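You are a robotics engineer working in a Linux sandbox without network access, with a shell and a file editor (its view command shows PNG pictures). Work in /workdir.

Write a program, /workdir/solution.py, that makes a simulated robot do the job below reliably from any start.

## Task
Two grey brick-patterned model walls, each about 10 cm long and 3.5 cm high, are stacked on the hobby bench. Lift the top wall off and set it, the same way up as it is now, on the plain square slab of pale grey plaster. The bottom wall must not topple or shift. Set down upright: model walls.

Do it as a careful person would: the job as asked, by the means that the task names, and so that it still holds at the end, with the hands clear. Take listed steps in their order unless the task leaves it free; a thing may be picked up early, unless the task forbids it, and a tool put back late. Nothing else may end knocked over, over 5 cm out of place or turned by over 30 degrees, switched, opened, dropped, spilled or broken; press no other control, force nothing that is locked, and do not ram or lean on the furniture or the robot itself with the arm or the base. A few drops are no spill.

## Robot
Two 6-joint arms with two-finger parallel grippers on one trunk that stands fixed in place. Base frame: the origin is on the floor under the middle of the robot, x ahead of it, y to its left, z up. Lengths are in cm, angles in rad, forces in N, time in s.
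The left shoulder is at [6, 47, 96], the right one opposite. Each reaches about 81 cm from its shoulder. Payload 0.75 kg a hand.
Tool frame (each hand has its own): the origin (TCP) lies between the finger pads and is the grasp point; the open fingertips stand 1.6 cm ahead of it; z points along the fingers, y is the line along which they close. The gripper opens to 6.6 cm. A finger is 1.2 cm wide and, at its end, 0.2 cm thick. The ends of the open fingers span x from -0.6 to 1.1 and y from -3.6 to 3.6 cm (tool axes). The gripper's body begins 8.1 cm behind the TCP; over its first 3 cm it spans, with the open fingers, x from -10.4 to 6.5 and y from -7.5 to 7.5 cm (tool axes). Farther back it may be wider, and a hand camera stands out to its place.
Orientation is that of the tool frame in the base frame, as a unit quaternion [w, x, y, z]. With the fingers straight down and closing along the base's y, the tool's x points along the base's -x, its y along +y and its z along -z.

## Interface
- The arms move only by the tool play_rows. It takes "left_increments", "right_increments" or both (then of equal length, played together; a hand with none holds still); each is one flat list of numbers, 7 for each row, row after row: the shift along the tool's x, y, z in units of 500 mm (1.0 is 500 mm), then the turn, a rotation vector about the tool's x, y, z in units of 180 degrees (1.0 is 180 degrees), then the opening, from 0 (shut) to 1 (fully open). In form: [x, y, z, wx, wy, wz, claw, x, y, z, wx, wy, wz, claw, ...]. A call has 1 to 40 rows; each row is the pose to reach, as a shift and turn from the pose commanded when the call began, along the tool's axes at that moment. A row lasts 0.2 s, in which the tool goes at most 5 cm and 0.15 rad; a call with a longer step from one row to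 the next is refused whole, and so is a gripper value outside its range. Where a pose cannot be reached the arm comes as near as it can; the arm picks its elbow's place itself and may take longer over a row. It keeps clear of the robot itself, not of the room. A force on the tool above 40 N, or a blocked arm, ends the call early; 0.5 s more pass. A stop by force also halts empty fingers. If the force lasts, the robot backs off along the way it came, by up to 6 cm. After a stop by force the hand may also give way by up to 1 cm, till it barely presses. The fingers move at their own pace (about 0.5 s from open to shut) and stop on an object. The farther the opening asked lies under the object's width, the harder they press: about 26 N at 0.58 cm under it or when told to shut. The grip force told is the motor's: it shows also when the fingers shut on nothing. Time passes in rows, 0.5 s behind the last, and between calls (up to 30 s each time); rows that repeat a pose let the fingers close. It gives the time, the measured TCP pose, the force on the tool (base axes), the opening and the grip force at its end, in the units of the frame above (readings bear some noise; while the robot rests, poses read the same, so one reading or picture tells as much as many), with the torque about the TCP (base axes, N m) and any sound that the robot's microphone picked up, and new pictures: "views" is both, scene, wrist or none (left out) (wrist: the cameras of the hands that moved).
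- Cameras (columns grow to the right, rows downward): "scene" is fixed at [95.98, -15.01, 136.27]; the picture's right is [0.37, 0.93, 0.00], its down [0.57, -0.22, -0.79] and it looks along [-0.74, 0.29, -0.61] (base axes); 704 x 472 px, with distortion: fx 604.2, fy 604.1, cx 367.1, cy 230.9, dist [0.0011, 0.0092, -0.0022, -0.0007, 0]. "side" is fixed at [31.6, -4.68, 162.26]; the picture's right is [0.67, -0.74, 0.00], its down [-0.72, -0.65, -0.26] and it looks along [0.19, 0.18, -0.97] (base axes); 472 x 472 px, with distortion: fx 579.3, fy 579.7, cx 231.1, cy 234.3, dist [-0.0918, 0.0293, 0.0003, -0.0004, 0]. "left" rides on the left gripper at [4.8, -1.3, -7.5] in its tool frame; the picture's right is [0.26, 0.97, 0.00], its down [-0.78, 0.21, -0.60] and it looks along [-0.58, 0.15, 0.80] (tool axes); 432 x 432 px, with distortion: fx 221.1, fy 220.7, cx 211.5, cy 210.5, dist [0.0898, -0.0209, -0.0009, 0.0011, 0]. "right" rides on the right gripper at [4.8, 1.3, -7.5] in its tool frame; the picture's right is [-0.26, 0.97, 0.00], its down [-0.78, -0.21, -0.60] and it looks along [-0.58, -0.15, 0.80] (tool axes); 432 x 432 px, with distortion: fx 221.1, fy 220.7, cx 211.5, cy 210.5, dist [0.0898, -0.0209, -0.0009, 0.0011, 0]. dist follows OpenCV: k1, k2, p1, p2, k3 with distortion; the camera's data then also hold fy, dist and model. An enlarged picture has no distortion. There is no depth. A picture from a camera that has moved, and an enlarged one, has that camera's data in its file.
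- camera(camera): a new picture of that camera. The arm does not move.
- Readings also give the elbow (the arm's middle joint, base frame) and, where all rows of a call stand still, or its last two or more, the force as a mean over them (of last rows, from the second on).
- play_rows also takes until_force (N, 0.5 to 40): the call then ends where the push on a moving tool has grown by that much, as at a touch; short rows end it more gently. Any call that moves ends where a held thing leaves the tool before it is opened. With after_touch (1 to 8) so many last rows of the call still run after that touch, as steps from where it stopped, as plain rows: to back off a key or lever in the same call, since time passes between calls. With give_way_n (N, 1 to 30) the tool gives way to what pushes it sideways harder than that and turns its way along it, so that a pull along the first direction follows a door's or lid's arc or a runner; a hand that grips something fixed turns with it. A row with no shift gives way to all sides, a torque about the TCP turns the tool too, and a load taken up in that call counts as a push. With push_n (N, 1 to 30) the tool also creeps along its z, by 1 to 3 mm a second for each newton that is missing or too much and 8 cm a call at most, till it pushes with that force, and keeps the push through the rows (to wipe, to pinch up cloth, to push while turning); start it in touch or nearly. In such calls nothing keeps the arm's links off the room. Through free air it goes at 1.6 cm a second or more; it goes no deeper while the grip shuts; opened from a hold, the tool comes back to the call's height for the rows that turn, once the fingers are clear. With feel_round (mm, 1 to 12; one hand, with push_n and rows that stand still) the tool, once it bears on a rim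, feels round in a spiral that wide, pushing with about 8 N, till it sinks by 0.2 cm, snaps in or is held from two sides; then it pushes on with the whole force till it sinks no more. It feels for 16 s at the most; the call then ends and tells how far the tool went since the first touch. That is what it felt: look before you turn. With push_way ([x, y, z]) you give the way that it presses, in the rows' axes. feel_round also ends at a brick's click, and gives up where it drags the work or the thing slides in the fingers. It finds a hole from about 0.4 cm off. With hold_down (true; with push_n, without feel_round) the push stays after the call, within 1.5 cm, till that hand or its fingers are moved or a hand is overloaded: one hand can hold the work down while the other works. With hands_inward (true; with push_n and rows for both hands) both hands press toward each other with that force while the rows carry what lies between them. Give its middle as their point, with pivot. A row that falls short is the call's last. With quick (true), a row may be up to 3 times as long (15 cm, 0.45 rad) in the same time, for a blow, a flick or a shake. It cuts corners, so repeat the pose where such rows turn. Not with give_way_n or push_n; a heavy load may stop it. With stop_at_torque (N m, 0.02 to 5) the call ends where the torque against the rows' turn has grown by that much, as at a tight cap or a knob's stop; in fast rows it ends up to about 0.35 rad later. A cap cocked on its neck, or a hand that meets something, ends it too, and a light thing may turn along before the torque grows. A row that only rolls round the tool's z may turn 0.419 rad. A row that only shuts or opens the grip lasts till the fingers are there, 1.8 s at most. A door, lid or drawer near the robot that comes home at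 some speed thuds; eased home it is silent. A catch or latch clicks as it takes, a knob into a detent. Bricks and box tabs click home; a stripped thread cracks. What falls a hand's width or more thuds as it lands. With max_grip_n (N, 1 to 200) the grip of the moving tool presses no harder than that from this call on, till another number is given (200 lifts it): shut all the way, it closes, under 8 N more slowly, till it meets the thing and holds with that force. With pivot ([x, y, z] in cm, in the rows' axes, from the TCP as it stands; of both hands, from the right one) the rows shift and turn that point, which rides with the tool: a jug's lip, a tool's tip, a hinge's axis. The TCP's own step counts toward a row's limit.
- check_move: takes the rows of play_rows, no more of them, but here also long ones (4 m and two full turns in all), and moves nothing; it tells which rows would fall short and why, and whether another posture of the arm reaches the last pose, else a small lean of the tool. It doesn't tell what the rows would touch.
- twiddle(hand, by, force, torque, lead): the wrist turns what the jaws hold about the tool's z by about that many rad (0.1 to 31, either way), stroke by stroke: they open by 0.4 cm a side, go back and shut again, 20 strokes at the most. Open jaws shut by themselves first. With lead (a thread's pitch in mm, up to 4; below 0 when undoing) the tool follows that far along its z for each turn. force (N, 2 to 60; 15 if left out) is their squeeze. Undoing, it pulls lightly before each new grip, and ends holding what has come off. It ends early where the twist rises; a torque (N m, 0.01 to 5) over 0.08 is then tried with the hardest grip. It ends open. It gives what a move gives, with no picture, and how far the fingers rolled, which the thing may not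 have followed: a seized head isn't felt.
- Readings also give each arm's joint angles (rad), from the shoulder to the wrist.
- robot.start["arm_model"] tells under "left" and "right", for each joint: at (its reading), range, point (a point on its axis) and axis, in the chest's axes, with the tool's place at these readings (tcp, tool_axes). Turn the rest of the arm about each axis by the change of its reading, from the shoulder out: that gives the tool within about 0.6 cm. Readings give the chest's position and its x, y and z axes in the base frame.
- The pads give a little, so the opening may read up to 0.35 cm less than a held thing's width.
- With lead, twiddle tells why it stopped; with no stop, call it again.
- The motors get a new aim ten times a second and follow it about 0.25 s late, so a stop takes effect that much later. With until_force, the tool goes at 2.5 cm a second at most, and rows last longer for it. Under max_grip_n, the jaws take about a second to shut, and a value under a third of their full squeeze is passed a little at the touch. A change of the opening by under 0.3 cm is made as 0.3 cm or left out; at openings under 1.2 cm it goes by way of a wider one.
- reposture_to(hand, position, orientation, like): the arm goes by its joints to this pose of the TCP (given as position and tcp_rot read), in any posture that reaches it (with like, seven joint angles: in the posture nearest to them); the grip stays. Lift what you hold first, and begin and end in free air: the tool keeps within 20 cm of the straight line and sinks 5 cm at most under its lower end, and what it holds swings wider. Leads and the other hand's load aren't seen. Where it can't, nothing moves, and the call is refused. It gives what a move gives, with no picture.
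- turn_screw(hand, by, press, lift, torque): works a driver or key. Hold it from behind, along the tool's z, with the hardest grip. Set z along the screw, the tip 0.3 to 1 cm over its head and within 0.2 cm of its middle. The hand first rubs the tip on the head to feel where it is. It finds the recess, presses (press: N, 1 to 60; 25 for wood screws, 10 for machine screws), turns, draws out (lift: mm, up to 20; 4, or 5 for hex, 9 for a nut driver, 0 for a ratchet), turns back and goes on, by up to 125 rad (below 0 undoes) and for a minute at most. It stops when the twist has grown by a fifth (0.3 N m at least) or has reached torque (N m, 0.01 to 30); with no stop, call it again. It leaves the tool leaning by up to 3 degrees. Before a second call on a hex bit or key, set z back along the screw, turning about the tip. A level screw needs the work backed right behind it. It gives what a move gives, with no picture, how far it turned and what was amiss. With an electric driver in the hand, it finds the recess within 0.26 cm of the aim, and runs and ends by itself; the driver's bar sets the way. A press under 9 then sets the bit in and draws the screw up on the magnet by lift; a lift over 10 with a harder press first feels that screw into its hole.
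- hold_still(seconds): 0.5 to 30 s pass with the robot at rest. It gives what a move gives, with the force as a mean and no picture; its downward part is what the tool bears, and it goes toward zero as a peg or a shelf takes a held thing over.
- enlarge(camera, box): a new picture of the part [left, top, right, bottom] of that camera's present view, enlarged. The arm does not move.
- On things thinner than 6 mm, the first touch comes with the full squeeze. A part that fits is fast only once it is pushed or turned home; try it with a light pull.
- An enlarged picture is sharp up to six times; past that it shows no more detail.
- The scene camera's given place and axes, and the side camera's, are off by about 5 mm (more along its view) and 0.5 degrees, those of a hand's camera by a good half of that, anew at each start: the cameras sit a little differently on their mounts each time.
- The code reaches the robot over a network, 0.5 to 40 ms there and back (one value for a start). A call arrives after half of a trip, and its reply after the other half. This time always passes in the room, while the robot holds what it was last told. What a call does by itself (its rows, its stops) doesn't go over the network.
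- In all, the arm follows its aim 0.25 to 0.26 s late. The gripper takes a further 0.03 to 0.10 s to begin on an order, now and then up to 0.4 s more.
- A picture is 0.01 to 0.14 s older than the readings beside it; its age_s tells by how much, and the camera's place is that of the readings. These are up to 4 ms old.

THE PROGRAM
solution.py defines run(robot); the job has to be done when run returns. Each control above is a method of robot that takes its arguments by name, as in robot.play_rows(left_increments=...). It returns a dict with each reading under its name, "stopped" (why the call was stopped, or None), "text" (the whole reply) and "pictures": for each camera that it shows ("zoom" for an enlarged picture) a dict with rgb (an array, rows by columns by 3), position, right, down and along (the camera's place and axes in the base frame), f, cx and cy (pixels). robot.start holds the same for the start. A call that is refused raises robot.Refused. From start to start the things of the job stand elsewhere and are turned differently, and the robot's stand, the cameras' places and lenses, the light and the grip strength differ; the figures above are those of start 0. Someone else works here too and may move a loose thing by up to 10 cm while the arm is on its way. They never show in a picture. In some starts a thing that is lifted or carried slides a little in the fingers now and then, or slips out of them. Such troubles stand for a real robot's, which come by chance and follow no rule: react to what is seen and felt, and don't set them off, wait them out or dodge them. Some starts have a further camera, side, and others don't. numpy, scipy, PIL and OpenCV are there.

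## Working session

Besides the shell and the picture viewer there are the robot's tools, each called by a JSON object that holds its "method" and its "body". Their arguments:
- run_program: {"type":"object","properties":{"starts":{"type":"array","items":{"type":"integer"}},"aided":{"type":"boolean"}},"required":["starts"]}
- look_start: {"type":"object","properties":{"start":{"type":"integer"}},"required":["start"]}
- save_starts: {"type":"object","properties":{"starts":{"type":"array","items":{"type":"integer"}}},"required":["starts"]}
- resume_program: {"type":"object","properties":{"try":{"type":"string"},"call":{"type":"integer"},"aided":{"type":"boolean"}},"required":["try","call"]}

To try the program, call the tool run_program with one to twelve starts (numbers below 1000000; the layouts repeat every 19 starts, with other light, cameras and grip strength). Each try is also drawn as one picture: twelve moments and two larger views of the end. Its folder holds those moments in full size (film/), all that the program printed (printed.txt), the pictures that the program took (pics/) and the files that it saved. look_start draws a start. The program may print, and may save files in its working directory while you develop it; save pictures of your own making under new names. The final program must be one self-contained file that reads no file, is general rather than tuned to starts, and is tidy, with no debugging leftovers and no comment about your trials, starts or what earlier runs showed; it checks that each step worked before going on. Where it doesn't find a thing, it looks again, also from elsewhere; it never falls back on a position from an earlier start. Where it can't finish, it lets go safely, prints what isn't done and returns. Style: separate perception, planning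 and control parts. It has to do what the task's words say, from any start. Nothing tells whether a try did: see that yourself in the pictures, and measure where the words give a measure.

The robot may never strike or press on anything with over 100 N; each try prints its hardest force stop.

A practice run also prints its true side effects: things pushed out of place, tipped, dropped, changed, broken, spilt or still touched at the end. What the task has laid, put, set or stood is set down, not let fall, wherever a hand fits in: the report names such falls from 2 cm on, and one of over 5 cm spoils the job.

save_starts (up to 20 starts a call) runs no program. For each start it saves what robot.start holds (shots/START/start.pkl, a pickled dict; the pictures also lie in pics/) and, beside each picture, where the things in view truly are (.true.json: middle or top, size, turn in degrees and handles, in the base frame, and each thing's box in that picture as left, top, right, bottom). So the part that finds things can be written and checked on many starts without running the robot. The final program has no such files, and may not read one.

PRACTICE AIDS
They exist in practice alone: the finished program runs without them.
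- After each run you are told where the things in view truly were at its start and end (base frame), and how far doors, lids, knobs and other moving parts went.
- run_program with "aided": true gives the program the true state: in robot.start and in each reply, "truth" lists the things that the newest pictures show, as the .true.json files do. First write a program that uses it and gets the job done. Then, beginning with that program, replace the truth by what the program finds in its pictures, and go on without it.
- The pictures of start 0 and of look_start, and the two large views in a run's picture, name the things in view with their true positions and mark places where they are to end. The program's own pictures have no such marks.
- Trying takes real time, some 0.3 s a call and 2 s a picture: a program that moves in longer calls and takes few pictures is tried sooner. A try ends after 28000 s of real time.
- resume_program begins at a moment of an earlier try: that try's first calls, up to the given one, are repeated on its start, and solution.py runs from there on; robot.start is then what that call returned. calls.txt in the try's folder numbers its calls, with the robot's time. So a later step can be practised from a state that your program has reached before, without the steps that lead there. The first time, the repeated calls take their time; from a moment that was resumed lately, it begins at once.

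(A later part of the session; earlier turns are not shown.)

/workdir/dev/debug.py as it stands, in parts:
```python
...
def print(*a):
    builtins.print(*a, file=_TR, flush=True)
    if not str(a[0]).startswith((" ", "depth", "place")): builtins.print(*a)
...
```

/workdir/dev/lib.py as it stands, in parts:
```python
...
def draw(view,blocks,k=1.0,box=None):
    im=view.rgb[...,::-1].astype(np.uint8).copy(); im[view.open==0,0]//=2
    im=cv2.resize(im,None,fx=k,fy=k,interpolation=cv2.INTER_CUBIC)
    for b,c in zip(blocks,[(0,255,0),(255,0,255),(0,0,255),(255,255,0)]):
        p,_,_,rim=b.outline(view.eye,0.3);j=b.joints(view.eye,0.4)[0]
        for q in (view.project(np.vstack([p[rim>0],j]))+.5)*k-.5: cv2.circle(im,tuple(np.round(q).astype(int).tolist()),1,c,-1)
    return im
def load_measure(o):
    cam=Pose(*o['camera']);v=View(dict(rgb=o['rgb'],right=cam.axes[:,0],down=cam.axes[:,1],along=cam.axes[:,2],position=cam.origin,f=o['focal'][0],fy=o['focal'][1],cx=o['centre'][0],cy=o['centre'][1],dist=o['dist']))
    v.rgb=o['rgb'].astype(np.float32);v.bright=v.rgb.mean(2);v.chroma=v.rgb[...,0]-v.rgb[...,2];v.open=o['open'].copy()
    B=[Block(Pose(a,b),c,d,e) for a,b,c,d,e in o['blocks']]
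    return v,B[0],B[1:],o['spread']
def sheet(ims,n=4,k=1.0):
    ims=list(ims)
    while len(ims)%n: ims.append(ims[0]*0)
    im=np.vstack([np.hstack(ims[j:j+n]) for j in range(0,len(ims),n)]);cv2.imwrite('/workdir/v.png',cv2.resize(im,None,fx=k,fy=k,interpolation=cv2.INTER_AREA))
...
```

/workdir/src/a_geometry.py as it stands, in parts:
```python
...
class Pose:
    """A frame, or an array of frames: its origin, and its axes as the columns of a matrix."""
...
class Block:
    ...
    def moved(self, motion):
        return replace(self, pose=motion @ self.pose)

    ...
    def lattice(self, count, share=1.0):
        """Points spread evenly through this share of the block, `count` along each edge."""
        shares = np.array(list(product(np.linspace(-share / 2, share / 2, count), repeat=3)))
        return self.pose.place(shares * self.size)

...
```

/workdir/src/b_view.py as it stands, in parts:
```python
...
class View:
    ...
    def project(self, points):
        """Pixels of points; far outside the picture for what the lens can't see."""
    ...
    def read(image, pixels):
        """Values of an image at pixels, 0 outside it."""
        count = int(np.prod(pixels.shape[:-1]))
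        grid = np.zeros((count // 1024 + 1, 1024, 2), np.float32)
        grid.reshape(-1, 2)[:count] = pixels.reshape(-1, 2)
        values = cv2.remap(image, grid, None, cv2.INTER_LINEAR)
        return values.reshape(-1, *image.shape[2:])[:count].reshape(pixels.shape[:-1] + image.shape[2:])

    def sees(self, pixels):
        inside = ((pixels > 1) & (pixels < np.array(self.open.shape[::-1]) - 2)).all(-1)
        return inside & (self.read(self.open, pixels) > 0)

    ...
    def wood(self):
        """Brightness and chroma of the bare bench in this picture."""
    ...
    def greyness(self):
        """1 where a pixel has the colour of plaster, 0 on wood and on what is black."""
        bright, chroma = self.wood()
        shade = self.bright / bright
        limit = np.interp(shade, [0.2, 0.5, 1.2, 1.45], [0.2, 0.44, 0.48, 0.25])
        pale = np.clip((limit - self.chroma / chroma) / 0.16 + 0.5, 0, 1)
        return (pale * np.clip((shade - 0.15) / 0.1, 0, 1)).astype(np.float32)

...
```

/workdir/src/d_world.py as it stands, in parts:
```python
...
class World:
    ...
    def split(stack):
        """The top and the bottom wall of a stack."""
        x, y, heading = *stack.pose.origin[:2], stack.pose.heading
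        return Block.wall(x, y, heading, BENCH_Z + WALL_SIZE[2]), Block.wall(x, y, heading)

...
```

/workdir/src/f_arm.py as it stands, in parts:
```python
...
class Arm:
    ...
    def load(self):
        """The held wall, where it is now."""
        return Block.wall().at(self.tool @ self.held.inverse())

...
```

```bash
cd /workdir && cat src/f_arm.py; cat dev/t15.py; cat dev/debug.py; cat build.sh
```

```text
# =================================================================== control

class Arm:
    """One arm: moves it along paths and knows where its fingers truly are.

    The joints stick, so each is aimed a little beyond its goal, by a lead that is
    learnt for either direction.  The fingers lie off their reading by `flex`, in the
    tool frame, and by `shift`; both come from the hand camera.
    """
    SAG = np.array([0.0, 0.015, 0.0, 0.0, 0.005, 0.0])
    PLAY = np.array([0.004, 0.041, 0.0115, 0.004, 0.0075, 0.002])
    LOAD = np.array([0.0, 0.006, 0.001, 0.0, 0.001, 0.0])
    ENCODER_STEP = 0.0015
    STRETCHED, STALLS = 2.5, 6
    MOST_FLEX = 3.0, 0.2

    def __init__(self, robot, side):
        self.robot, self.side = robot, side
        self.chain = Chain(robot.start, side)
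        self.reading = robot.start
        self.command = None
        self.way = np.ones(6)
        self.middle, self.goal = -self.SAG, self.joints
        self.opening = FULL_OPENING
        self.shift, self.flex = np.zeros(3), STILL
        self.held = None
        picture = robot.start["pictures"].get(side) or robot.camera(camera=side)["pictures"][side]
        self.mount = self.tool.inverse() @ View(picture).camera
        self.calibrated = self.calibrate(picture)

    # ------------------------------------------------------------ readings

    @property
    def joints(self):
        return np.array(self.reading[self.side + "_joint angles"])[Chain.MOVING]

    @property
    def width(self):
        return self.reading[self.side + "_grip_width"]

    @property
    def tool(self):
        return self.as_true(self.joints)

    @property
    def load(self):
        """The held wall, where it is now."""
        return Block.wall().at(self.tool @ self.held.inverse())

    def feels_wall(self):
        return self.held is not None and self.opening == 0.0 and abs(self.width - span(self.held)) < 0.6

    def as_true(self, joints):
        return (self.chain.tool(joints) @ self.flex).shifted(self.shift)

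    def as_read(self, tool):
        return tool.shifted(-self.shift) @ self.flex.inverse()

    def accept(self, tool):
        """Take note that the fingers truly are in this pose, if they can be that far from their reading."""
        flex = self.chain.tool(self.joints).inverse() @ tool.shifted(-self.shift)
        credible = np.less(STILL.apart(flex), self.MOST_FLEX).all()
        if credible:
            self.flex = flex
        return credible

    def calibrate(self, picture):
        mount, agreed = calibrate_mount(picture, self.mount, self.width)
        if agreed > 0.7:
            self.mount = mount
        return agreed > 0.7

    def view(self, whole=False):
        """A new picture of the hand camera: whole, or without the fingers and what they hold."""
        picture = self.robot.camera(camera=self.side)["pictures"][self.side]
        if not self.calibrated and self.held is None:
            self.calibrated = self.calibrate(picture)
        view = View(picture, self.tool @ self.mount)
        if not whole:
            hide_fingers(view, self.tool, self.width)
            if self.held is not None:
                view.hide(self.load.corners())
        return view

    def hide_in(self, view):
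        """Leave this arm out of another camera's picture."""
        cube = 5.0 * np.array(list(product((-1, 1), repeat=3)))
        tool = self.tool
        ends = [self.chain.shoulder, self.chain.elbow(self.joints), self.chain.wrist(tool), tool.place(-13.0 * UP)]
        for inner, outer in zip(ends, ends[1:]):
            view.hide(np.vstack([inner + cube, outer + cube]))
        view.hide(tool.place(np.array(list(product((-10.4, 4.0), (-7.5, 7.5), (-8.0, -14.0))))))
        for fingers in np.split(FINGER_POINTS, 2):
            view.hide(tool.place(np.vstack([fingers, fingers * [-1, 0.8, 1], fingers - 4 * UP])), 5)
        if self.held is not None:
            view.hide(self.load.corners(), 5)

    # --------------------------------------------------------------- moves

    def take_command(self):
        """Command the present pose outright, since rows count from the pose last commanded."""
        joints = self.joints + self.middle
        pose = self.chain.drawn_in(self.chain.tool(joints), LEAST_SLACK / 2)
        x, y, z, w = Rotation.from_matrix(pose.axes).as_quat()
        self.reading = self.robot.reposture_to(hand=self.side, position=pose.origin.tolist(), orientation=[w, x, y, z],
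                                               like=np.insert(joints, 2, 0.0).tolist())
        self.command, self.goal = pose, self.joints

    def play_poses(self, poses):
        """Command these poses one a row, in finer rows where they lie too far apart."""
        rows, last = [], self.command
        for pose in poses:
            distance, angle = last.apart(pose)
            count = int(max(distance / 4.5, angle / 0.14)) + 1
            rows += [last.toward(pose, (k + 1) / count) for k in range(count)]
            last = pose
        for begin in range(0, len(rows), 40):
            batch = rows[begin:begin + 40]
            steps = [self.command.inverse() @ pose for pose in batch]
            numbers = [[*step.origin / 50, *turn_of(step.axes) / np.pi, self.opening / FULL_OPENING] for step in steps]
            self.reading = self.robot.play_rows(**{self.side + "_increments": np.ravel(numbers).tolist()})
            self.command = batch[-1]
            if self.reading["stopped"]:
                self.command, self.goal = None, self.joints
                raise Setback(self.reading["stopped"])

    def follow(self, path, learn=True):
        """Go through these joint angles, one set a row.  In a stretched arm the joints' own
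        friction can read as a great force; such a stop is passed by going on from there."""
        for stops_left in range(self.STALLS, -1, -1):
            try:
                return self.drive(path, learn)
            except Setback:
                stretched = self.chain.slack(self.chain.tool(self.joints)) < self.STRETCHED
                if not (stops_left and stretched and (self.held is None or self.feels_wall())):
                    raise
                path = path[np.argmin(np.linalg.norm(np.subtract(path, self.joints), axis=1)):]

    def drive(self, path, learn):
        if self.command is None:
            self.take_command()
        path = np.vstack([self.goal, path])
        ways = np.sign(np.diff(path, axis=0))
        moving = (np.ptp(path, axis=0) > self.ENCODER_STEP) | (ways == self.way).all(0)
        path, ways = np.where(moving, path, path[0]), np.where(moving, ways, self.way)
        aims = path + self.middle - (self.held is not None) * self.LOAD + np.vstack([ways[0], ways]) * self.PLAY / 2
        self.play_poses([self.chain.tool(aim) for aim in [*aims, aims[-1]]])
        self.goal, self.way = path[-1], ways[-1]
        if learn:
            missing = 0.75 * np.clip(self.goal - self.joints, -0.025, 0.025)
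            self.middle, self.goal = self.middle + missing, self.goal - missing

    def joints_for(self, tool):
        return self.chain.joints(self.chain.drawn_in(self.as_read(tool), LEAST_SLACK / 2))

    def swing(self, tool):
        """Go to a pose through free air, all joints in step."""
        self.follow(joint_path(self.goal, self.joints_for(tool)))

    def glide(self, tool, pace=0.8, learn=True):
        """Go to a pose in a straight line, by about `pace` cm a row."""
        start = self.as_true(self.goal)
        distance, angle = start.apart(tool)
        shares = eased(int(max(distance, 15 * angle) / pace) + 1)
        self.follow([self.joints_for(start.toward(tool, share)) for share in shares], learn)

    def settle(self, tool, within=0.15):
        """Close in on a pose, and make sure that the arm has got near it."""
        for _ in range(3):
            distance, angle = self.tool.apart(tool)
            if max(distance, 8 * angle) < within:
                return
            self.glide(tool)
        if self.tool.apart(tool)[0] > 0.7:
            raise Setback(f"the {self.side} hand doesn't get to its place")

    def grip(self, opening):
        if self.command is None:
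            self.take_command()
        self.opening = opening
        self.play_poses([self.command] * 3)

    def release(self):
        """Open gently, so that the wall can settle between the fingers."""
        self.grip(span(self.held) + 0.8)
        self.held = None
        self.grip(FULL_OPENING)

    def relax(self):
        """Stop pressing: aim the joints at where they are."""
        self.goal = self.joints
        self.play_poses([self.chain.tool(self.goal + self.middle)] * 2)

    def rise(self, height):
        """Back off upward until the fingers are at this height."""
        tool = self.tool
        climb = height - tool.origin[2]
        if climb > 0.5:
            self.glide(tool.shifted(climb * (UP - 0.5 * tool.axes[:, 2] * FLAT)), pace=1.2)

    def travel(self, tool):
        """Go to a pose that is well above the bench, by way of free air."""
        if self.tool.apart(tool)[0] > 4.0:
            self.rise(min(BENCH_Z + 15.0, tool.origin[2]))
        self.swing(tool)

    def park(self):
        home = Pose(self.chain.shoulder + [27.0, 5.0 * self.chain.sign, 10.0], about(LEFT, np.pi))
        if self.tool.apart(home)[0] > 6.0:
            self.travel(home)
"""degraded-camera benchmark of measure + evidence:  t15.py [modes...]"""
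exec(open('/workdir/dev/lib.py').read())
from multiprocessing import Pool
import os
def samples():
    if os.path.exists('/tmp/t15_s.pkl'): return pickle.load(open('/tmp/t15_s.pkl','rb'))
    S=[]
    for f in sorted(glob.glob('/workdir/runs/021_*/log.pkl')+glob.glob('/workdir/runs/013_*/log.pkl')+glob.glob('/workdir/runs/020_*/log.pkl')):
        if 'start100' in f or 'start101' in f or '013_start70' in f: continue
        for o in pickle.load(open(f,'rb')):
            if o['kind']!='measure' or o['focal'][0]>300 or o['rgb'].shape[:2]!=(432,432): continue
            sp=o['spread'];h=np.sqrt(sp[5,5]-sp[4,4]) if sp[5,5]>sp[4,4] else 0
            kind='far' if abs(sp[3,3]-.05**2)<1e-9 and abs(h-.03)<1e-4 else 'close' if abs(sp[3,3]-.015**2)<1e-9 and abs(h-.005)<1e-4 else 'hold' if o['open'].all() else None
            if kind is None or o['agreed']<(.72 if kind=='hold' else .85): continue
            b=o['blocks'][0];o['name']=f.split('/')[-2][:3]+'_'+f.split('start')[1][:-8]+'#%d'%o['n'];o['type']=kind+'-'+('slab' if not b[4] else 'wall' if b[2][2]<5 else 'stack');S.append(o)
    rng=np.random.default_rng(0);by={}
    for o in S: by.setdefault(o['type'],[]).append(o)
    S=[v[i] for v in by.values() for i in rng.permutation(len(v))[:40]]
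    pickle.dump(S,open('/tmp/t15_s.pkl','wb'));return S
def degrade(o,mode,seed):
    v,b,others,sp=load_measure(o);rgb=v.rgb;rng=np.random.default_rng(seed)
    px=v.project(np.mgrid[50:72:0.5,-40:40:0.5,80:81].reshape(3,-1).T);c=v.read(rgb,px[v.sees(px)]);c=c[(c[:,0]-c[:,2]>.3*c.mean(1))&(c.mean(1)>60)]
    col=np.median(c,0) if len(c)>20 else np.array([215,170,110.])
    if 'glare' in mode: rgb=rgb*np.array([325,262,200])/col
    if 'bright' in mode: rgb=rgb*np.array([295,238,170])/col
    if 'dark' in mode: rgb=rgb*125/col.mean()+rng.normal(0,1.5,rgb.shape)
    if 'blur' in mode: rgb=cv2.GaussianBlur(rgb,(0,0),1.2)
    cam=v.camera;w=View(dict(rgb=np.clip(rgb,0,255),right=cam.axes[:,0],down=cam.axes[:,1],along=cam.axes[:,2],position=cam.origin,f=o['focal'][0],fy=o['focal'][1],cx=o['centre'][0],cy=o['centre'][1],dist=o['dist']))
    w.open=w.open&o['open'];true=b.moved(Pose(*o['motion']))
    k=.75 if o['type'].startswith('far') and b.bricks else .5
    d=rng.multivariate_normal(np.zeros(6),sp*k*k);m=small_motion(d,true.pose.origin)
    return w,true.moved(m),[x.moved(m@Pose(*o['motion'])) if not o['type'].startswith('hold') else x for x in others],sp,true
def job(a):
    i,mode=a;o=S[i];v,g,others,sp,true=degrade(o,mode,i);t0=time.time()
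    m,ag=measure(v,g,others,sp);f=g.moved(m);ev=evidence(v,f,others,ag)
    return dict(i=i,mode=mode,type=o['type'],name=o['name'],err=true.pose.apart(f.pose),ag=ag,ev=ev,t=time.time()-t0,pose=(f.pose.origin,f.pose.axes))
S=samples()
if __name__=='__main__':
    modes=sys.argv[1:] or['none','glare','bright+blur','blur']
    with Pool(2) as p: R=p.map(job,[(i,m) for m in modes for i in range(len(S))],4)
    pickle.dump(R,open('/tmp/t15.pkl','wb'));print('time %.2f'%np.mean([r['t'] for r in R]))
    for t in sorted({r['type'] for r in R}):
        line='%-12s'%t
        for m in modes:
            X=[r for r in R if r['type']==t and r['mode']==m];e=np.array([r['err'][0] for r in X]);ev=np.array([r['ag' if t[0]=='h' else 'ev'] for r in X]);good=e<(.9 if 'slab' in t else .55);acc=ev>(.5 if t[0]=='h' else .65)
            line+=' | %s n%d err %.2f good-rej %2d bad-acc %2d bad-rej %2d'%(m[:6],len(X),np.median(e),(good&~acc).sum(),(~good&acc).sum(),(~good&~acc).sum())
        print(line)


# ---- development only
import pickle, time as _t
np.set_printoptions(suppress=True, precision=2, linewidth=170)
_LOG = []
import builtins
_TR = open("trace.txt", "w")
def print(*a):
    builtins.print(*a, file=_TR, flush=True)
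    if not str(a[0]).startswith((" ", "depth", "place")): builtins.print(*a)
def _draw(view, blocks):
    im = view.rgb[..., ::-1].astype(np.uint8).copy(); im[view.open == 0, 0] //= 2
    for b, c in zip(blocks, [(255, 0, 255), (0, 255, 0), (0, 0, 255)]):
        p, _, _, rim = b.outline(view.eye, 0.3); j = b.joints(view.eye, 0.4)[0]
        for q in view.project(np.vstack([p[rim>0], j])): cv2.circle(im, tuple(np.round(q).astype(int).tolist()), 0 if c[0] else 1, c, -1)
    return im
_measure = measure
_N = [0]
def measure(view, block, others, spread, *a, **k):
    m, ag = _measure(view, block, others, spread, *a, **k)[:2]
    if _QUIET[0]: return m, ag
    b = block.moved(m); _N[0] += 1
    print(f"   measure#{_N[0]} {'slab' if not block.bricks else 'wall' if block.size[2] < 5 else 'stack'} shift", b.pose.origin - block.pose.origin, "turn", np.degrees(turn_of(m.axes)), "agreed %.2f" % ag)
    im = _draw(view, [block, b]); cv2.putText(im, f"{_N[0]} {ag:.2f}", (5, 425), 0, .7, (255, 255, 255), 2); cv2.imwrite(f"m{_N[0]:02d}.jpg", im)
    _LOG.append(dict(kind="measure", truth=_T[0], n=_N[0], rgb=view.rgb.astype(np.uint8), open=view.open, camera=(view.camera.origin, view.camera.axes), focal=view.focal, centre=view.centre, dist=view.dist,
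                     blocks=[(x.pose.origin, x.pose.axes, x.size, x.rounding, x.bricks) for x in [block, *others]], spread=spread, agreed=ag, motion=(m.origin, m.axes)))
    return m, ag
_follow = Arm.drive
def _f(self, path, learn=True):
    q0 = self.joints; goal = np.array(path[-1])
    try: _follow(self, path, learn)
    finally:
        a, b = self.chain.tool(goal), self.chain.tool(self.joints)
        print(f"  t={self.reading['time']} {self.side} rows {len(path)} at", self.tool.origin, "err", b.origin - a.origin, "dq", np.round((self.joints - goal) * 1000).astype(int), "way", self.way.astype(int), "mid", np.round(self.middle * 1000).astype(int), "slack %.1f" % self.chain.slack(a), "F", self.reading[self.side + '_wrist_force'], "w", self.width, self.reading["stopped"] or "")
        if self.reading["stopped"]: print("STOP", self.reading["stopped"][:150], "slack %.1f" % self.chain.slack(b), "w", self.width)
        _LOG.append(dict(kind="follow", side=self.side, q0=q0, goal=goal, q=self.joints, way=self.way, learn=learn, aim=None if self.command is None else self.chain.joints(self.command), text=self.reading["text"]))
Arm.drive = _f
_grip = Arm.grip
def _g(self, o):
    _grip(self, o); print(f"  t={self.reading['time']} grip {o}: width {self.width} force {self.reading[self.side + '_finger_force']} at", self.tool.origin)
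Arm.grip = _g
_tc = Arm.take_command
def _t2(self):
    a = self.tool.origin; _tc(self); print(f"  t={self.reading['time']} sync {self.side} moved", self.tool.origin - a, self.reading["stopped"])
Arm.take_command = _t2
Grasp.__repr__ = lambda g: f"{g.arm.side} span {span(g.held)} tilt {np.degrees(np.arcsin(g.held.axes[0, 2])):.0f} off {-g.held.place(1.2 * UP)[0]:.1f} skew {np.degrees(g.skew):.0f}"
_pg, _pp = Job.plan_grasp, Job.plan_place
def _pg2(self, at_hand=None):
    g = _pg(self, at_hand); print("  grasp", g); _S.append(g); return g
def _pp2(self, aside=False):
    p = _pp(self, aside); print("  place", p.cost, p.on_slab, p.pose(self.world).origin, np.degrees(p.pose(self.world).heading)); return p
_S = []
_lg = Arm.release
def _lg2(self):
    print("leg:", _S[-1], "| slid", "%.1f cm %.0f deg" % (lambda d: (d[0], np.degrees(d[1])))(_S[-1].held.apart(self.held))); _lg(self)
Job.plan_grasp, Job.plan_place, Arm.release = _pg2, _pp2, _lg2
_acc = Arm.accept
def _acc2(self, tool):
    f = self.chain.tool(self.joints).inverse() @ tool.shifted(-self.shift); r = _acc(self, tool)
    print("     flex", self.side, f.origin, np.degrees(turn_of(f.axes)), "q", self.joints[3:], r); return r
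Arm.accept = _acc2
_ff = find_fallen
def find_fallen(view, near, base, slab):
    others = [base, slab]
    n = _N[0]; _QUIET[0] = True; r = _ff(view, near, base, slab); _QUIET[0] = False
    _LOG.append(dict(kind="fallen", truth=_T[0], rgb=view.rgb.astype(np.uint8), open=view.open, camera=(view.camera.origin, view.camera.axes), focal=view.focal, centre=view.centre, dist=view.dist,
                     blocks=[(x.pose.origin, x.pose.axes, x.size, x.rounding, x.bricks) for x in [Block.wall(*near[:2]), *others]], spread=None))
    print("fallen %.2f" % r[0], r[1] and (r[1].pose.origin, r[1].pose.axes[2]))
    _N[0] += 1; cv2.imwrite(f"m{_N[0]:02d}.jpg", _draw(view, [others[0], r[1] or others[1]])); return r
_QUIET = [False]
_rel = relief
def relief(view, wall):
    r = _rel(view, wall); print("   relief %.2f" % r, r * wall.pose.axes[:, 1]); return r
_wts = with_top_side
def with_top_side(wall, before, like):
    r = _wts(wall, before, like); print("top side: like %.2f" % like, "z", r.pose.axes[:, 2], "rolls", quarter_rolls(r.pose)); return r
_search = search
def search(view, block, *a):
    r = _search(view, block, *a); print("   search", block.size, "%.2f" % r[0], r[1] and r[1].pose.origin); return r
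_nm = Observer.notice_moves
def _nm2(self):
    r = _nm(self)
    if r: print("moved", r)
    return r
Observer.notice_moves = _nm2
_ev = evidence
def evidence(*a):
    r = _ev(*a); _QUIET[0] or print("     evidence %.2f" % r); return r
_run = run
_T = [None]
def run(robot):
    cam = robot.camera
    def camera(**k):
        r = cam(**k); t = r.get("truth")
        if t is not None:
            t = t["things"] if isinstance(t, dict) else t
            _T[0] = [x for x in t if "wall" in x["name"] or "plaster" in x["name"]]
            print("   truth", [(x["centre"], x["yaw"], x.get("tilt")) for x in _T[0]])
        return r
    robot.camera = camera
    try: _run(robot)
    finally: pickle.dump(_LOG, open("log.pkl", "wb"))
#!/bin/bash
# ./build.sh -> practice build with logging;  ./build.sh final -> plain program;  ./build.sh FIXTURE 'SETTINGS' -> with dev/FIXTURE.py
cd /workdir
if [ "$1" = final ]; then cat src/*.py > solution.py; else cat src/*.py dev/debug.py > solution.py; fi
if [ -n "$1" -a "$1" != final ]; then echo "$2" >> solution.py; cat dev/$1.py >> solution.py; fi
python3 -c "import ast;ast.parse(open('solution.py').read())"
```

```bash
cd /workdir && cat dev/ed.py dev/lib.py | head -80; ls runs/021_start100 | head -50; sed -n 1,60p runs/021_start100/trace.txt | cut -c1-200
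```

```text
def sub(path, old, new, count=1):
    path='/workdir/'+path; s=open(path).read(); assert s.count(old)==count,(path,old,s.count(old)); open(path,'w').write(s.replace(old,new))
import pickle,glob,json,time,sys
exec(''.join(open(f).read() for f in sorted(glob.glob('/workdir/src/*.py'))))
def truth(i):
    th={}
    for f in glob.glob(f'/workdir/shots/{i}/pics/*.true.json'):
        for t in json.load(open(f))['things']: th[t['name']]=t
    w,b=th['model wall'],th['plaster model base']
    return Block.wall(*w['centre'][:2],np.radians(w['yaw']),storeys=2),Block.slab(*b['centre'][:2],np.radians(b['yaw']))
def nominal(side):
    s=1 if side=='right' else -1
    A=np.column_stack([[-s*0.256,0.967,0],[-0.776,-s*0.205,-0.597],[-0.577,-s*0.153,0.802]]);u,_,v=np.linalg.svd(A)
    return Pose(np.array([4.8,s*1.3,-7.5]),u@v)
def draw(view,blocks,k=1.0,box=None):
    im=view.rgb[...,::-1].astype(np.uint8).copy(); im[view.open==0,0]//=2
    im=cv2.resize(im,None,fx=k,fy=k,interpolation=cv2.INTER_CUBIC)
    for b,c in zip(blocks,[(0,255,0),(255,0,255),(0,0,255),(255,255,0)]):
        p,_,_,rim=b.outline(view.eye,0.3);j=b.joints(view.eye,0.4)[0]
        for q in (view.project(np.vstack([p[rim>0],j]))+.5)*k-.5: cv2.circle(im,tuple(np.round(q).astype(int).tolist()),1,c,-1)
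    return im
def load_measure(o):
    cam=Pose(*o['camera']);v=View(dict(rgb=o['rgb'],right=cam.axes[:,0],down=cam.axes[:,1],along=cam.axes[:,2],position=cam.origin,f=o['focal'][0],fy=o['focal'][1],cx=o['centre'][0],cy=o['centre'][1],dist=o['dist']))
    v.rgb=o['rgb'].astype(np.float32);v.bright=v.rgb.mean(2);v.chroma=v.rgb[...,0]-v.rgb[...,2];v.open=o['open'].copy()
    B=[Block(Pose(a,b),c,d,e) for a,b,c,d,e in o['blocks']]
    return v,B[0],B[1:],o['spread']
def sheet(ims,n=4,k=1.0):
    ims=list(ims)
    while len(ims)%n: ims.append(ims[0]*0)
    im=np.vstack([np.hstack(ims[j:j+n]) for j in range(0,len(ims),n)]);cv2.imwrite('/workdir/v.png',cv2.resize(im,None,fx=k,fy=k,interpolation=cv2.INTER_AREA))
np.set_printoptions(suppress=True,precision=2,linewidth=170)
def unpack(o):
    cam=Pose(*o['camera']);v=View(dict(rgb=o['rgb'],right=cam.axes[:,0],down=cam.axes[:,1],along=cam.axes[:,2],position=cam.origin,f=o['focal'][0],fy=o['focal'][1],cx=o['centre'][0],cy=o['centre'][1],dist=o['dist']))
    v.open=o['open'].copy(); return v
def gathered(pattern='018'):
    for f in sorted(glob.glob(f'/workdir/runs/{pattern}_start*/log.pkl')):
        for k,o in enumerate(x for x in pickle.load(open(f,'rb')) if x['kind']=='gather'):
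            if o['wall']['centre'][2]>79: yield f.split('start')[1].split('/')[0]+'.'+str(k),o,[Block(Pose(a,b),c,d,e) for a,b,c,d,e in o['blocks']]
calls.txt
film
film.png
log.pkl
m01.jpg
m02.jpg
m03.jpg
m04.jpg
m05.jpg
m06.jpg
m07.jpg
m08.jpg
m09.jpg
m10.jpg
m100.jpg
m101.jpg
m102.jpg
m103.jpg
m104.jpg
m105.jpg
m106.jpg
m107.jpg
m108.jpg
m109.jpg
m11.jpg
m110.jpg
m111.jpg
m112.jpg
m113.jpg
m114.jpg
m115.jpg
m116.jpg
m117.jpg
m118.jpg
m119.jpg
m12.jpg
m120.jpg
m121.jpg
m122.jpg
m123.jpg
m124.jpg
m125.jpg
m126.jpg
m127.jpg
m128.jpg
m129.jpg
m13.jpg
m14.jpg
m15.jpg
m16.jpg
   search [10.   2.2  7.2] 0.84 [68.01 15.17 83.6 ]
   measure#1 stack shift [-0.03 -0.02 -0.11] turn [ 0.2  -0.23  0.14] agreed 0.82
     evidence 0.93
   relief -0.94 [-0.94  0.   -0.  ]
   search [9.  9.  1.8] 0.90 [59.59 -2.39 80.9 ]
   search [10.   2.2  7.2] 0.99 [67.01 15.11 83.6 ]
   measure#2 stack shift [ 0.06  0.05 -0.11] turn [0.28 0.21 0.06] agreed 1.00
     evidence 1.07
   relief -0.63 [-0.63  0.   -0.  ]
   search [9.  9.  1.8] 1.00 [58.38 -2.7  80.9 ]
  grasp left span 2.2 tilt 57 off -0.0 skew 15
  t=2.8 sync right moved [ 0.01  0.01 -0.06] None
  t=7.7 right rows 20 at [ 32.95 -42.1  106.21] err [-0.07 -0.1   0.21] dq [-3 -7  0  0  1 -1] way [-1 -1  1 -1  1 -1] mid [  2 -10   0   0  -6   1] slack 19.9 F [13.5, 3.7, 5.4] w 6.6 
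  t=8.4 sync left moved [-0.02 -0.03  0.06] None
  t=14.2 left rows 24 at [63.92 25.71 92.91] err [-0.24 -0.03 -1.15] dq [  4   8  14 -12 -10   7] way [-1  1 -1  1 -1 -1] mid [ -3 -21 -11   9   2  -5] slack 5.8 F [-23.6, 2.1, 1.6] w 6.6 
   search [10.   2.2  7.2] 0.80 [68.01 15.17 83.6 ]
   search [10.   2.2  7.2] 1.00 [67.02 15.11 83.6 ]
   search [9.  9.  1.8] 0.90 [59.6  -2.42 80.9 ]
   search [9.  9.  1.8] 1.00 [58.38 -2.73 80.9 ]
   measure#3 stack shift [-0.2  -0.28 -0.23] turn [ 0.47  0.35 -1.01] agreed 0.64
     evidence 0.62
   measure#4 stack shift [ 0.17 -0.54 -0.19] turn [ 0.29  0.1  -1.21] agreed 0.65
     evidence 0.63
   measure#5 stack shift [0.31 0.19 0.26] turn [-0.21  0.79  5.37] agreed 0.31
     evidence 0.45
   measure#6 stack shift [-0.52  0.28 -0.2 ] turn [0.72 0.59 6.53] agreed 0.49
     evidence 0.58
   measure#7 stack shift [ 0.14  0.49 -1.17] turn [1.06 0.44 3.04] agreed 0.44
     evidence 0.55
Setback: the wall is not where it should be.
  t=18.6 grip 6.6: width 6.6 force 0.1 at [64.14 25.79 92.95]
  t=19.7 left rows 1 at [64.09 26.35 93.51] err [ 0.07  0.14 -0.49] dq [-2 10 -3  0  1 -3] way [-1 -1 -1 -1  1  1] mid [ -1 -28  -9   9   2  -3] slack 5.9 F [-2.7, -0.4, -9.2] w 6.6 
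   search [10.   2.2  7.2] 0.79 [68.01 15.17 83.6 ]
   measure#8 stack shift [-0.03 -0.03 -0.12] turn [ 0.19 -0.24  0.09] agreed 0.80
     evidence 0.91
   relief -0.95 [-0.95 -0.   -0.  ]
   search [9.  9.  1.8] 0.90 [59.59 -2.42 80.9 ]
   search [10.   2.2  7.2] 1.00 [67.01 15.11 83.6 ]
   measure#9 stack shift [ 0.06  0.06 -0.13] turn [0.32 0.2  0.14] agreed 1.00
     evidence 1.07
   relief -0.56 [-0.56  0.   -0.  ]
   search [9.  9.  1.8] 1.00 [58.39 -2.74 80.9 ]
  grasp left span 2.2 tilt 57 off -0.0 skew 15
  t=23.2 left rows 2 at [64.28 25.83 94.11] err [0.1  0.09 0.06] dq [-1 -2  3  1 -6 -5] way [ 1 -1 -1  1 -1 -1] mid [  0 -26 -11   9   7   1] slack 5.8 F [12.4, 0.2, -4.8] w 6.6 
   search [10.   2.2  7.2] 0.80 [68.01 15.17 83.6 ]
   search [10.   2.2  7.2] 1.00 [67.01 15.1  83.6 ]
   search [9.  9.  1.8] 0.91 [59.58 -2.42 80.9 ]
   search [9.  9.  1.8] 1.00 [58.39 -2.73 80.9 ]
   measure#10 stack shift [-0.19 -0.29 -0.33] turn [ 0.46  0.35 -0.98] agreed 0.68
     evidence 0.67
   measure#11 stack shift [ 0.23  0.77 -0.36] turn [ 0.55  0.37 -1.04] agreed 0.68
     evidence 0.67
   measure#12 stack shift [-0.14  1.15 -2.33] turn [3.18 0.18 2.12] agreed 0.40
     evidence 0.57
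   measure#13 stack shift [-0.16  0.46 -1.39] turn [ 1.63  0.57 -4.82] agreed 0.47
     evidence 0.58
   measure#14 stack shift [-0.85  0.76  0.52] turn [-0.15 -0.14  2.8 ] agreed 0.20
     evidence 0.32
     flex left [-0.19  0.   -0.12] [-0.73 -0.53 -0.21] q [ 1.06  1.12 -1.63] True
  grasp left span 2.2 tilt 57 off 0.7 skew 15
```

```bash
cd /workdir && cat > dev/t16.py <<'E'
exec(open('/workdir/dev/lib.py').read())
L=[o for o in pickle.load(open('/workdir/runs/021_start100/log.pkl','rb')) if o['kind']=='measure' and o['focal'][0]<300]
print([(o['n'],round(o['agreed'],2)) for o in L][:30])
ims=[]
for o in [L[0],[x for x in L if x['n']==15][0]]:
    v,b,others,sp=load_measure(o);f=b.moved(Pose(*o['motion']))
    ims+=[cv2.resize(v.rgb[...,::-1].astype(np.uint8),None,fx=1.5,fy=1.5),draw(v,[f],1.5),cv2.resize(cv2.cvtColor((v.greyness()*255).astype(np.uint8),cv2.COLOR_GRAY2BGR),None,fx=1.5,fy=1.5)]
    print(v.wood())
sheet(ims,3,0.9)
E
python3 dev/t16.py
```

```text
[(3, np.float64(0.64)), (4, np.float64(0.65)), (5, np.float64(0.31)), (6, np.float64(0.49)), (7, np.float64(0.44)), (10, np.float64(0.68)), (11, np.float64(0.68)), (12, np.float64(0.4)), (13, np.float64(0.47)), (14, np.float64(0.2)), (15, np.float64(0.71)), (16, np.float64(0.72)), (17, np.float64(0.26)), (18, np.float64(0.47)), (20, np.float64(0.73)), (21, np.float64(0.75)), (22, np.float64(0.49)), (23, np.float64(0.47)), (24, np.float64(0.72)), (25, np.float64(0.63)), (26, np.float64(0.28)), (27, np.float64(0.4)), (28, np.float64(0.61)), (30, np.float64(0.7)), (31, np.float64(0.73)), (32, np.float64(0.45)), (33, np.float64(0.37)), (34, np.float64(0.66)), (35, np.float64(0.72)), (36, np.float64(0.51))]
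(np.float32(150.01108), np.float32(81.20215))
(np.float32(135.83203), np.float32(76.96875))
```

View /workdir/v.png

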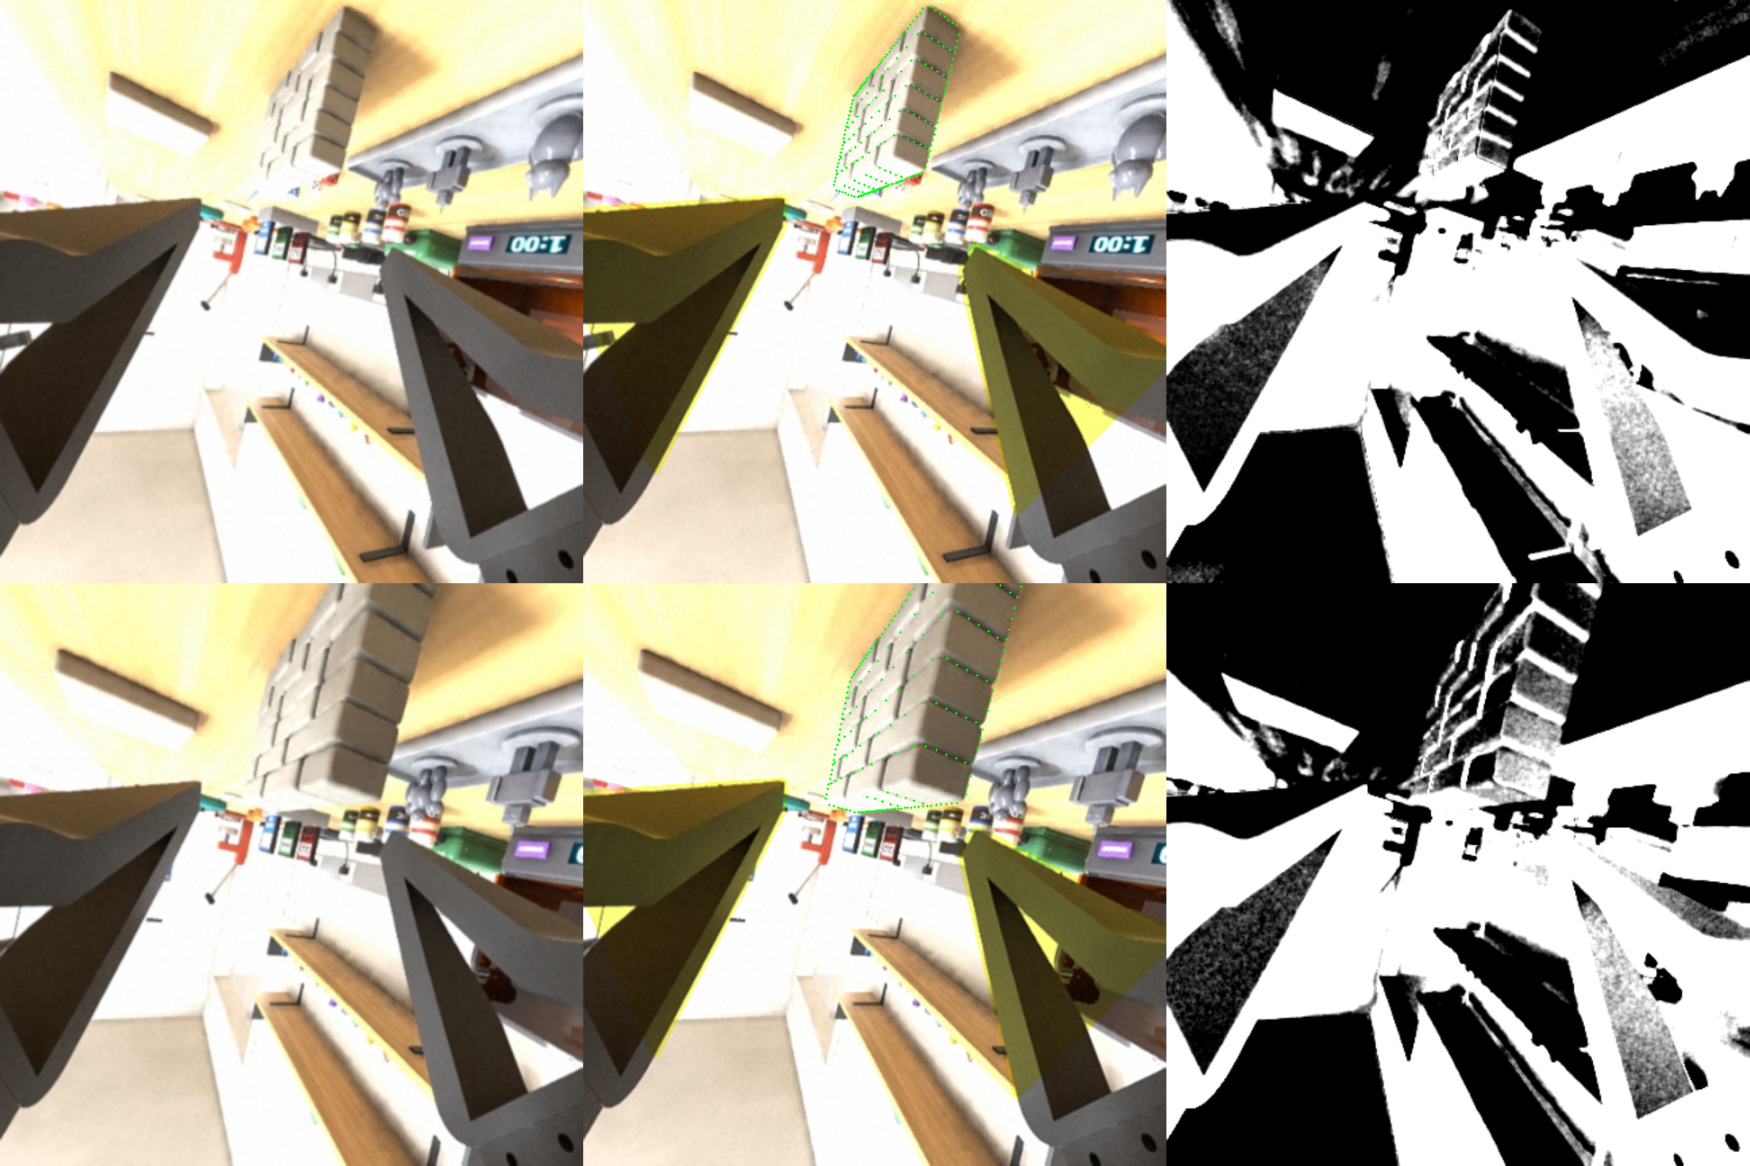

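```bash
cd /workdir && cat > dev/t17.py <<'E'
exec(open('/workdir/dev/lib.py').read())
L=[o for o in pickle.load(open('/workdir/runs/021_start100/log.pkl','rb')) if o['kind']=='measure' and o['focal'][0]<300]
v,b,others,sp=load_measure(L[0])
for y in (20,50,80,110): print(y,[tuple(int(c) for c in v.rgb[y,x]) for x in range(10,432,35)])
# bench colours over all near pictures
import itertools
S=pickle.load(open('/tmp/t15_s.pkl','rb'));seen=set()
for o in L[:1]+S:
    key=o.get('name','x').split('#')[0]
    if key in seen: continue
    seen.add(key);v,b,others,sp=load_measure(o);f=b.moved(Pose(*o['motion']))
    px=v.project(np.mgrid[52:74:0.7,-50:50:0.7,80:81].reshape(3,-1).T);px=px[v.sees(px)];c=v.read(v.rgb,px)
    if len(c)<20: continue
    w=v.project(f.lattice(5,.8));w=v.read(v.rgb,w[v.sees(w)])
    print(key,o.get('type'),'wood()',np.round(v.wood()),'median',np.median(c,0),'clipped %.2f'%(c[:,0]>248).mean(),'thing',np.median(w,0))
E
python3 dev/t17.py
```

```text
20 [(254, 254, 243), (254, 252, 236), (252, 252, 199), (254, 254, 199), (254, 254, 210), (253, 252, 193), (254, 229, 148), (124, 103, 79), (253, 239, 161), (254, 254, 189), (254, 254, 210), (254, 254, 226), (253, 253, 214)]
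50 [(254, 254, 254), (254, 254, 208), (254, 249, 170), (254, 254, 185), (254, 253, 202), (252, 252, 176), (211, 201, 186), (124, 106, 85), (195, 152, 99), (252, 236, 155), (254, 253, 225), (254, 251, 176), (253, 251, 252)]
80 [(254, 254, 254), (254, 254, 253), (253, 254, 252), (153, 128, 102), (254, 254, 194), (253, 253, 196), (252, 250, 240), (149, 130, 102), (254, 254, 184), (254, 253, 172), (252, 250, 250), (218, 220, 229), (166, 169, 176)]
110 [(253, 253, 253), (254, 254, 254), (250, 250, 224), (254, 254, 214), (254, 254, 195), (254, 254, 211), (242, 241, 230), (154, 139, 104), (225, 226, 225), (235, 239, 247), (139, 138, 137), (179, 184, 196), (164, 165, 178)]
x None wood() [150.  81.] median [253.62 253.49 222.  ] clipped 0.86 thing [246.71 240.88 225.52]
013_63 far-stack wood() [183. 102.] median [228.81 189.96 131.55] clipped 0.07 thing [143.5  136.04 119.69]
020_1 far-stack wood() [162.  79.] median [192.   164.44 122.47] clipped 0.00 thing [84.31 79.51 72.6 ]
013_61 far-stack wood() [192.  97.] median [230.69 199.13 141.02] clipped 0.10 thing [95.14 86.42 68.19]
021_109 far-stack wood() [152.  72.] median [180.94 153.03 116.13] clipped 0.00 thing [74.   63.42 51.  ]
020_12 far-stack wood() [145.  86.] median [181.38 148.78 100.57] clipped 0.00 thing [121.   115.22 105.16]
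021_103 far-stack wood() [149.  89.] median [184.44 150.73 103.47] clipped 0.00 thing [62.62 52.27 38.96]
020_11 far-stack wood() [184.  82.] median [220.46 187.33 142.38] clipped 0.00 thing [75.41 65.65 52.95]
013_67 far-stack wood() [179.  98.] median [220.   181.42 128.4 ] clipped 0.02 thing [153.53 142.45 128.73]
013_66 far-stack wood() [144.  73.] median [163.14 142.15 107.51] clipped 0.00 thing [82.08 75.11 65.8 ]
020_15 far-stack wood() [165.  91.] median [207.25 170.93 117.1 ] clipped 0.00 thing [97.23 83.88 66.25]
020_3 far-stack wood() [164.  84.] median [201.36 168.84 120.84] clipped 0.00 thing [87.33 79.25 65.56]
013_64 far-stack wood() [155.  84.] median [187.35 158.94 113.16] clipped 0.00 thing [73.5  62.5  45.75]
020_4 far-stack wood() [140.  89.] median [178.26 140.83  95.75] clipped 0.00 thing [82.15 68.92 55.56]
021_104 far-stack wood() [156.  88.] median [190.37 157.29 111.57] clipped 0.00 thing [107.14  97.23  84.88]
021_106 far-stack wood() [202. 105.] median [251.31 208.09 146.13] clipped 0.58 thing [102.06  91.31  73.15]
013_71 far-stack wood() [171.  89.] median [198.07 164.03 130.28] clipped 0.03 thing [69.69 57.23 44.31]
021_110 far-stack wood() [162.  82.] median [199.04 167.03 118.6 ] clipped 0.00 thing [126.16 120.13 108.51]
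013_65 far-stack wood() [177.  93.] median [214.59 182.2  129.3 ] clipped 0.00 thing [91.88 87.88 77.12]
021_105 far-stack wood() [185.  79.] median [216.25 193.32 141.94] clipped 0.00 thing [134.73 131.23 116.29]
013_54 far-stack wood() [198.  95.] median [239.81 200.59 149.14] clipped 0.33 thing [181.44 169.24 157.02]
020_17 far-stack wood() [181.  86.] median [215.04 184.27 136.26] clipped 0.00 thing [89.44 75.78 57.85]
020_8 far-stack wood() [177.  96.] median [218.89 181.24 128.81] clipped 0.00 thing [95.89 87.78 76.04]
020_18 far-stack wood() [200. 110.] median [247.87 210.1  141.09] clipped 0.50 thing [175.59 170.36 150.32]
013_68 far-stack wood() [184.  88.] median [215.68 188.59 138.63] clipped 0.00 thing [86.08 76.17 59.  ]
021_111 far-stack wood() [178.  80.] median [210.5  183.   134.68] clipped 0.00 thing [149.24 145.3  132.77]
020_14 hold-wall wood() [150.  90.] median [117.59 101.21  79.18] clipped 0.00 thing [59.12 50.   38.72]
021_108 hold-wall wood() [198. 101.] median [235.72 193.02 135.53] clipped 0.29 thing [73.18 63.48 51.27]
021_102 hold-wall wood() [171.  99.] median [201.97 170.94 118.45] clipped 0.00 thing [63.64 53.5  38.57]
021_107 hold-wall wood() [154.  94.] median [197.72 154.79 105.  ] clipped 0.00 thing [57.33 45.47 33.46]
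013_69 hold-wall wood() [154.  76.] median [186.07 158.89 112.46] clipped 0.00 thing [54.41 48.11 36.16]
013_62 hold-wall wood() [148.  76.] median [180.24 152.26 107.  ] clipped 0.00 thing [49.   41.   28.91]
020_5 far-wall wood() [148.  80.] median [182.8  153.97 106.81] clipped 0.00 thing [137.63 136.   124.57]
```

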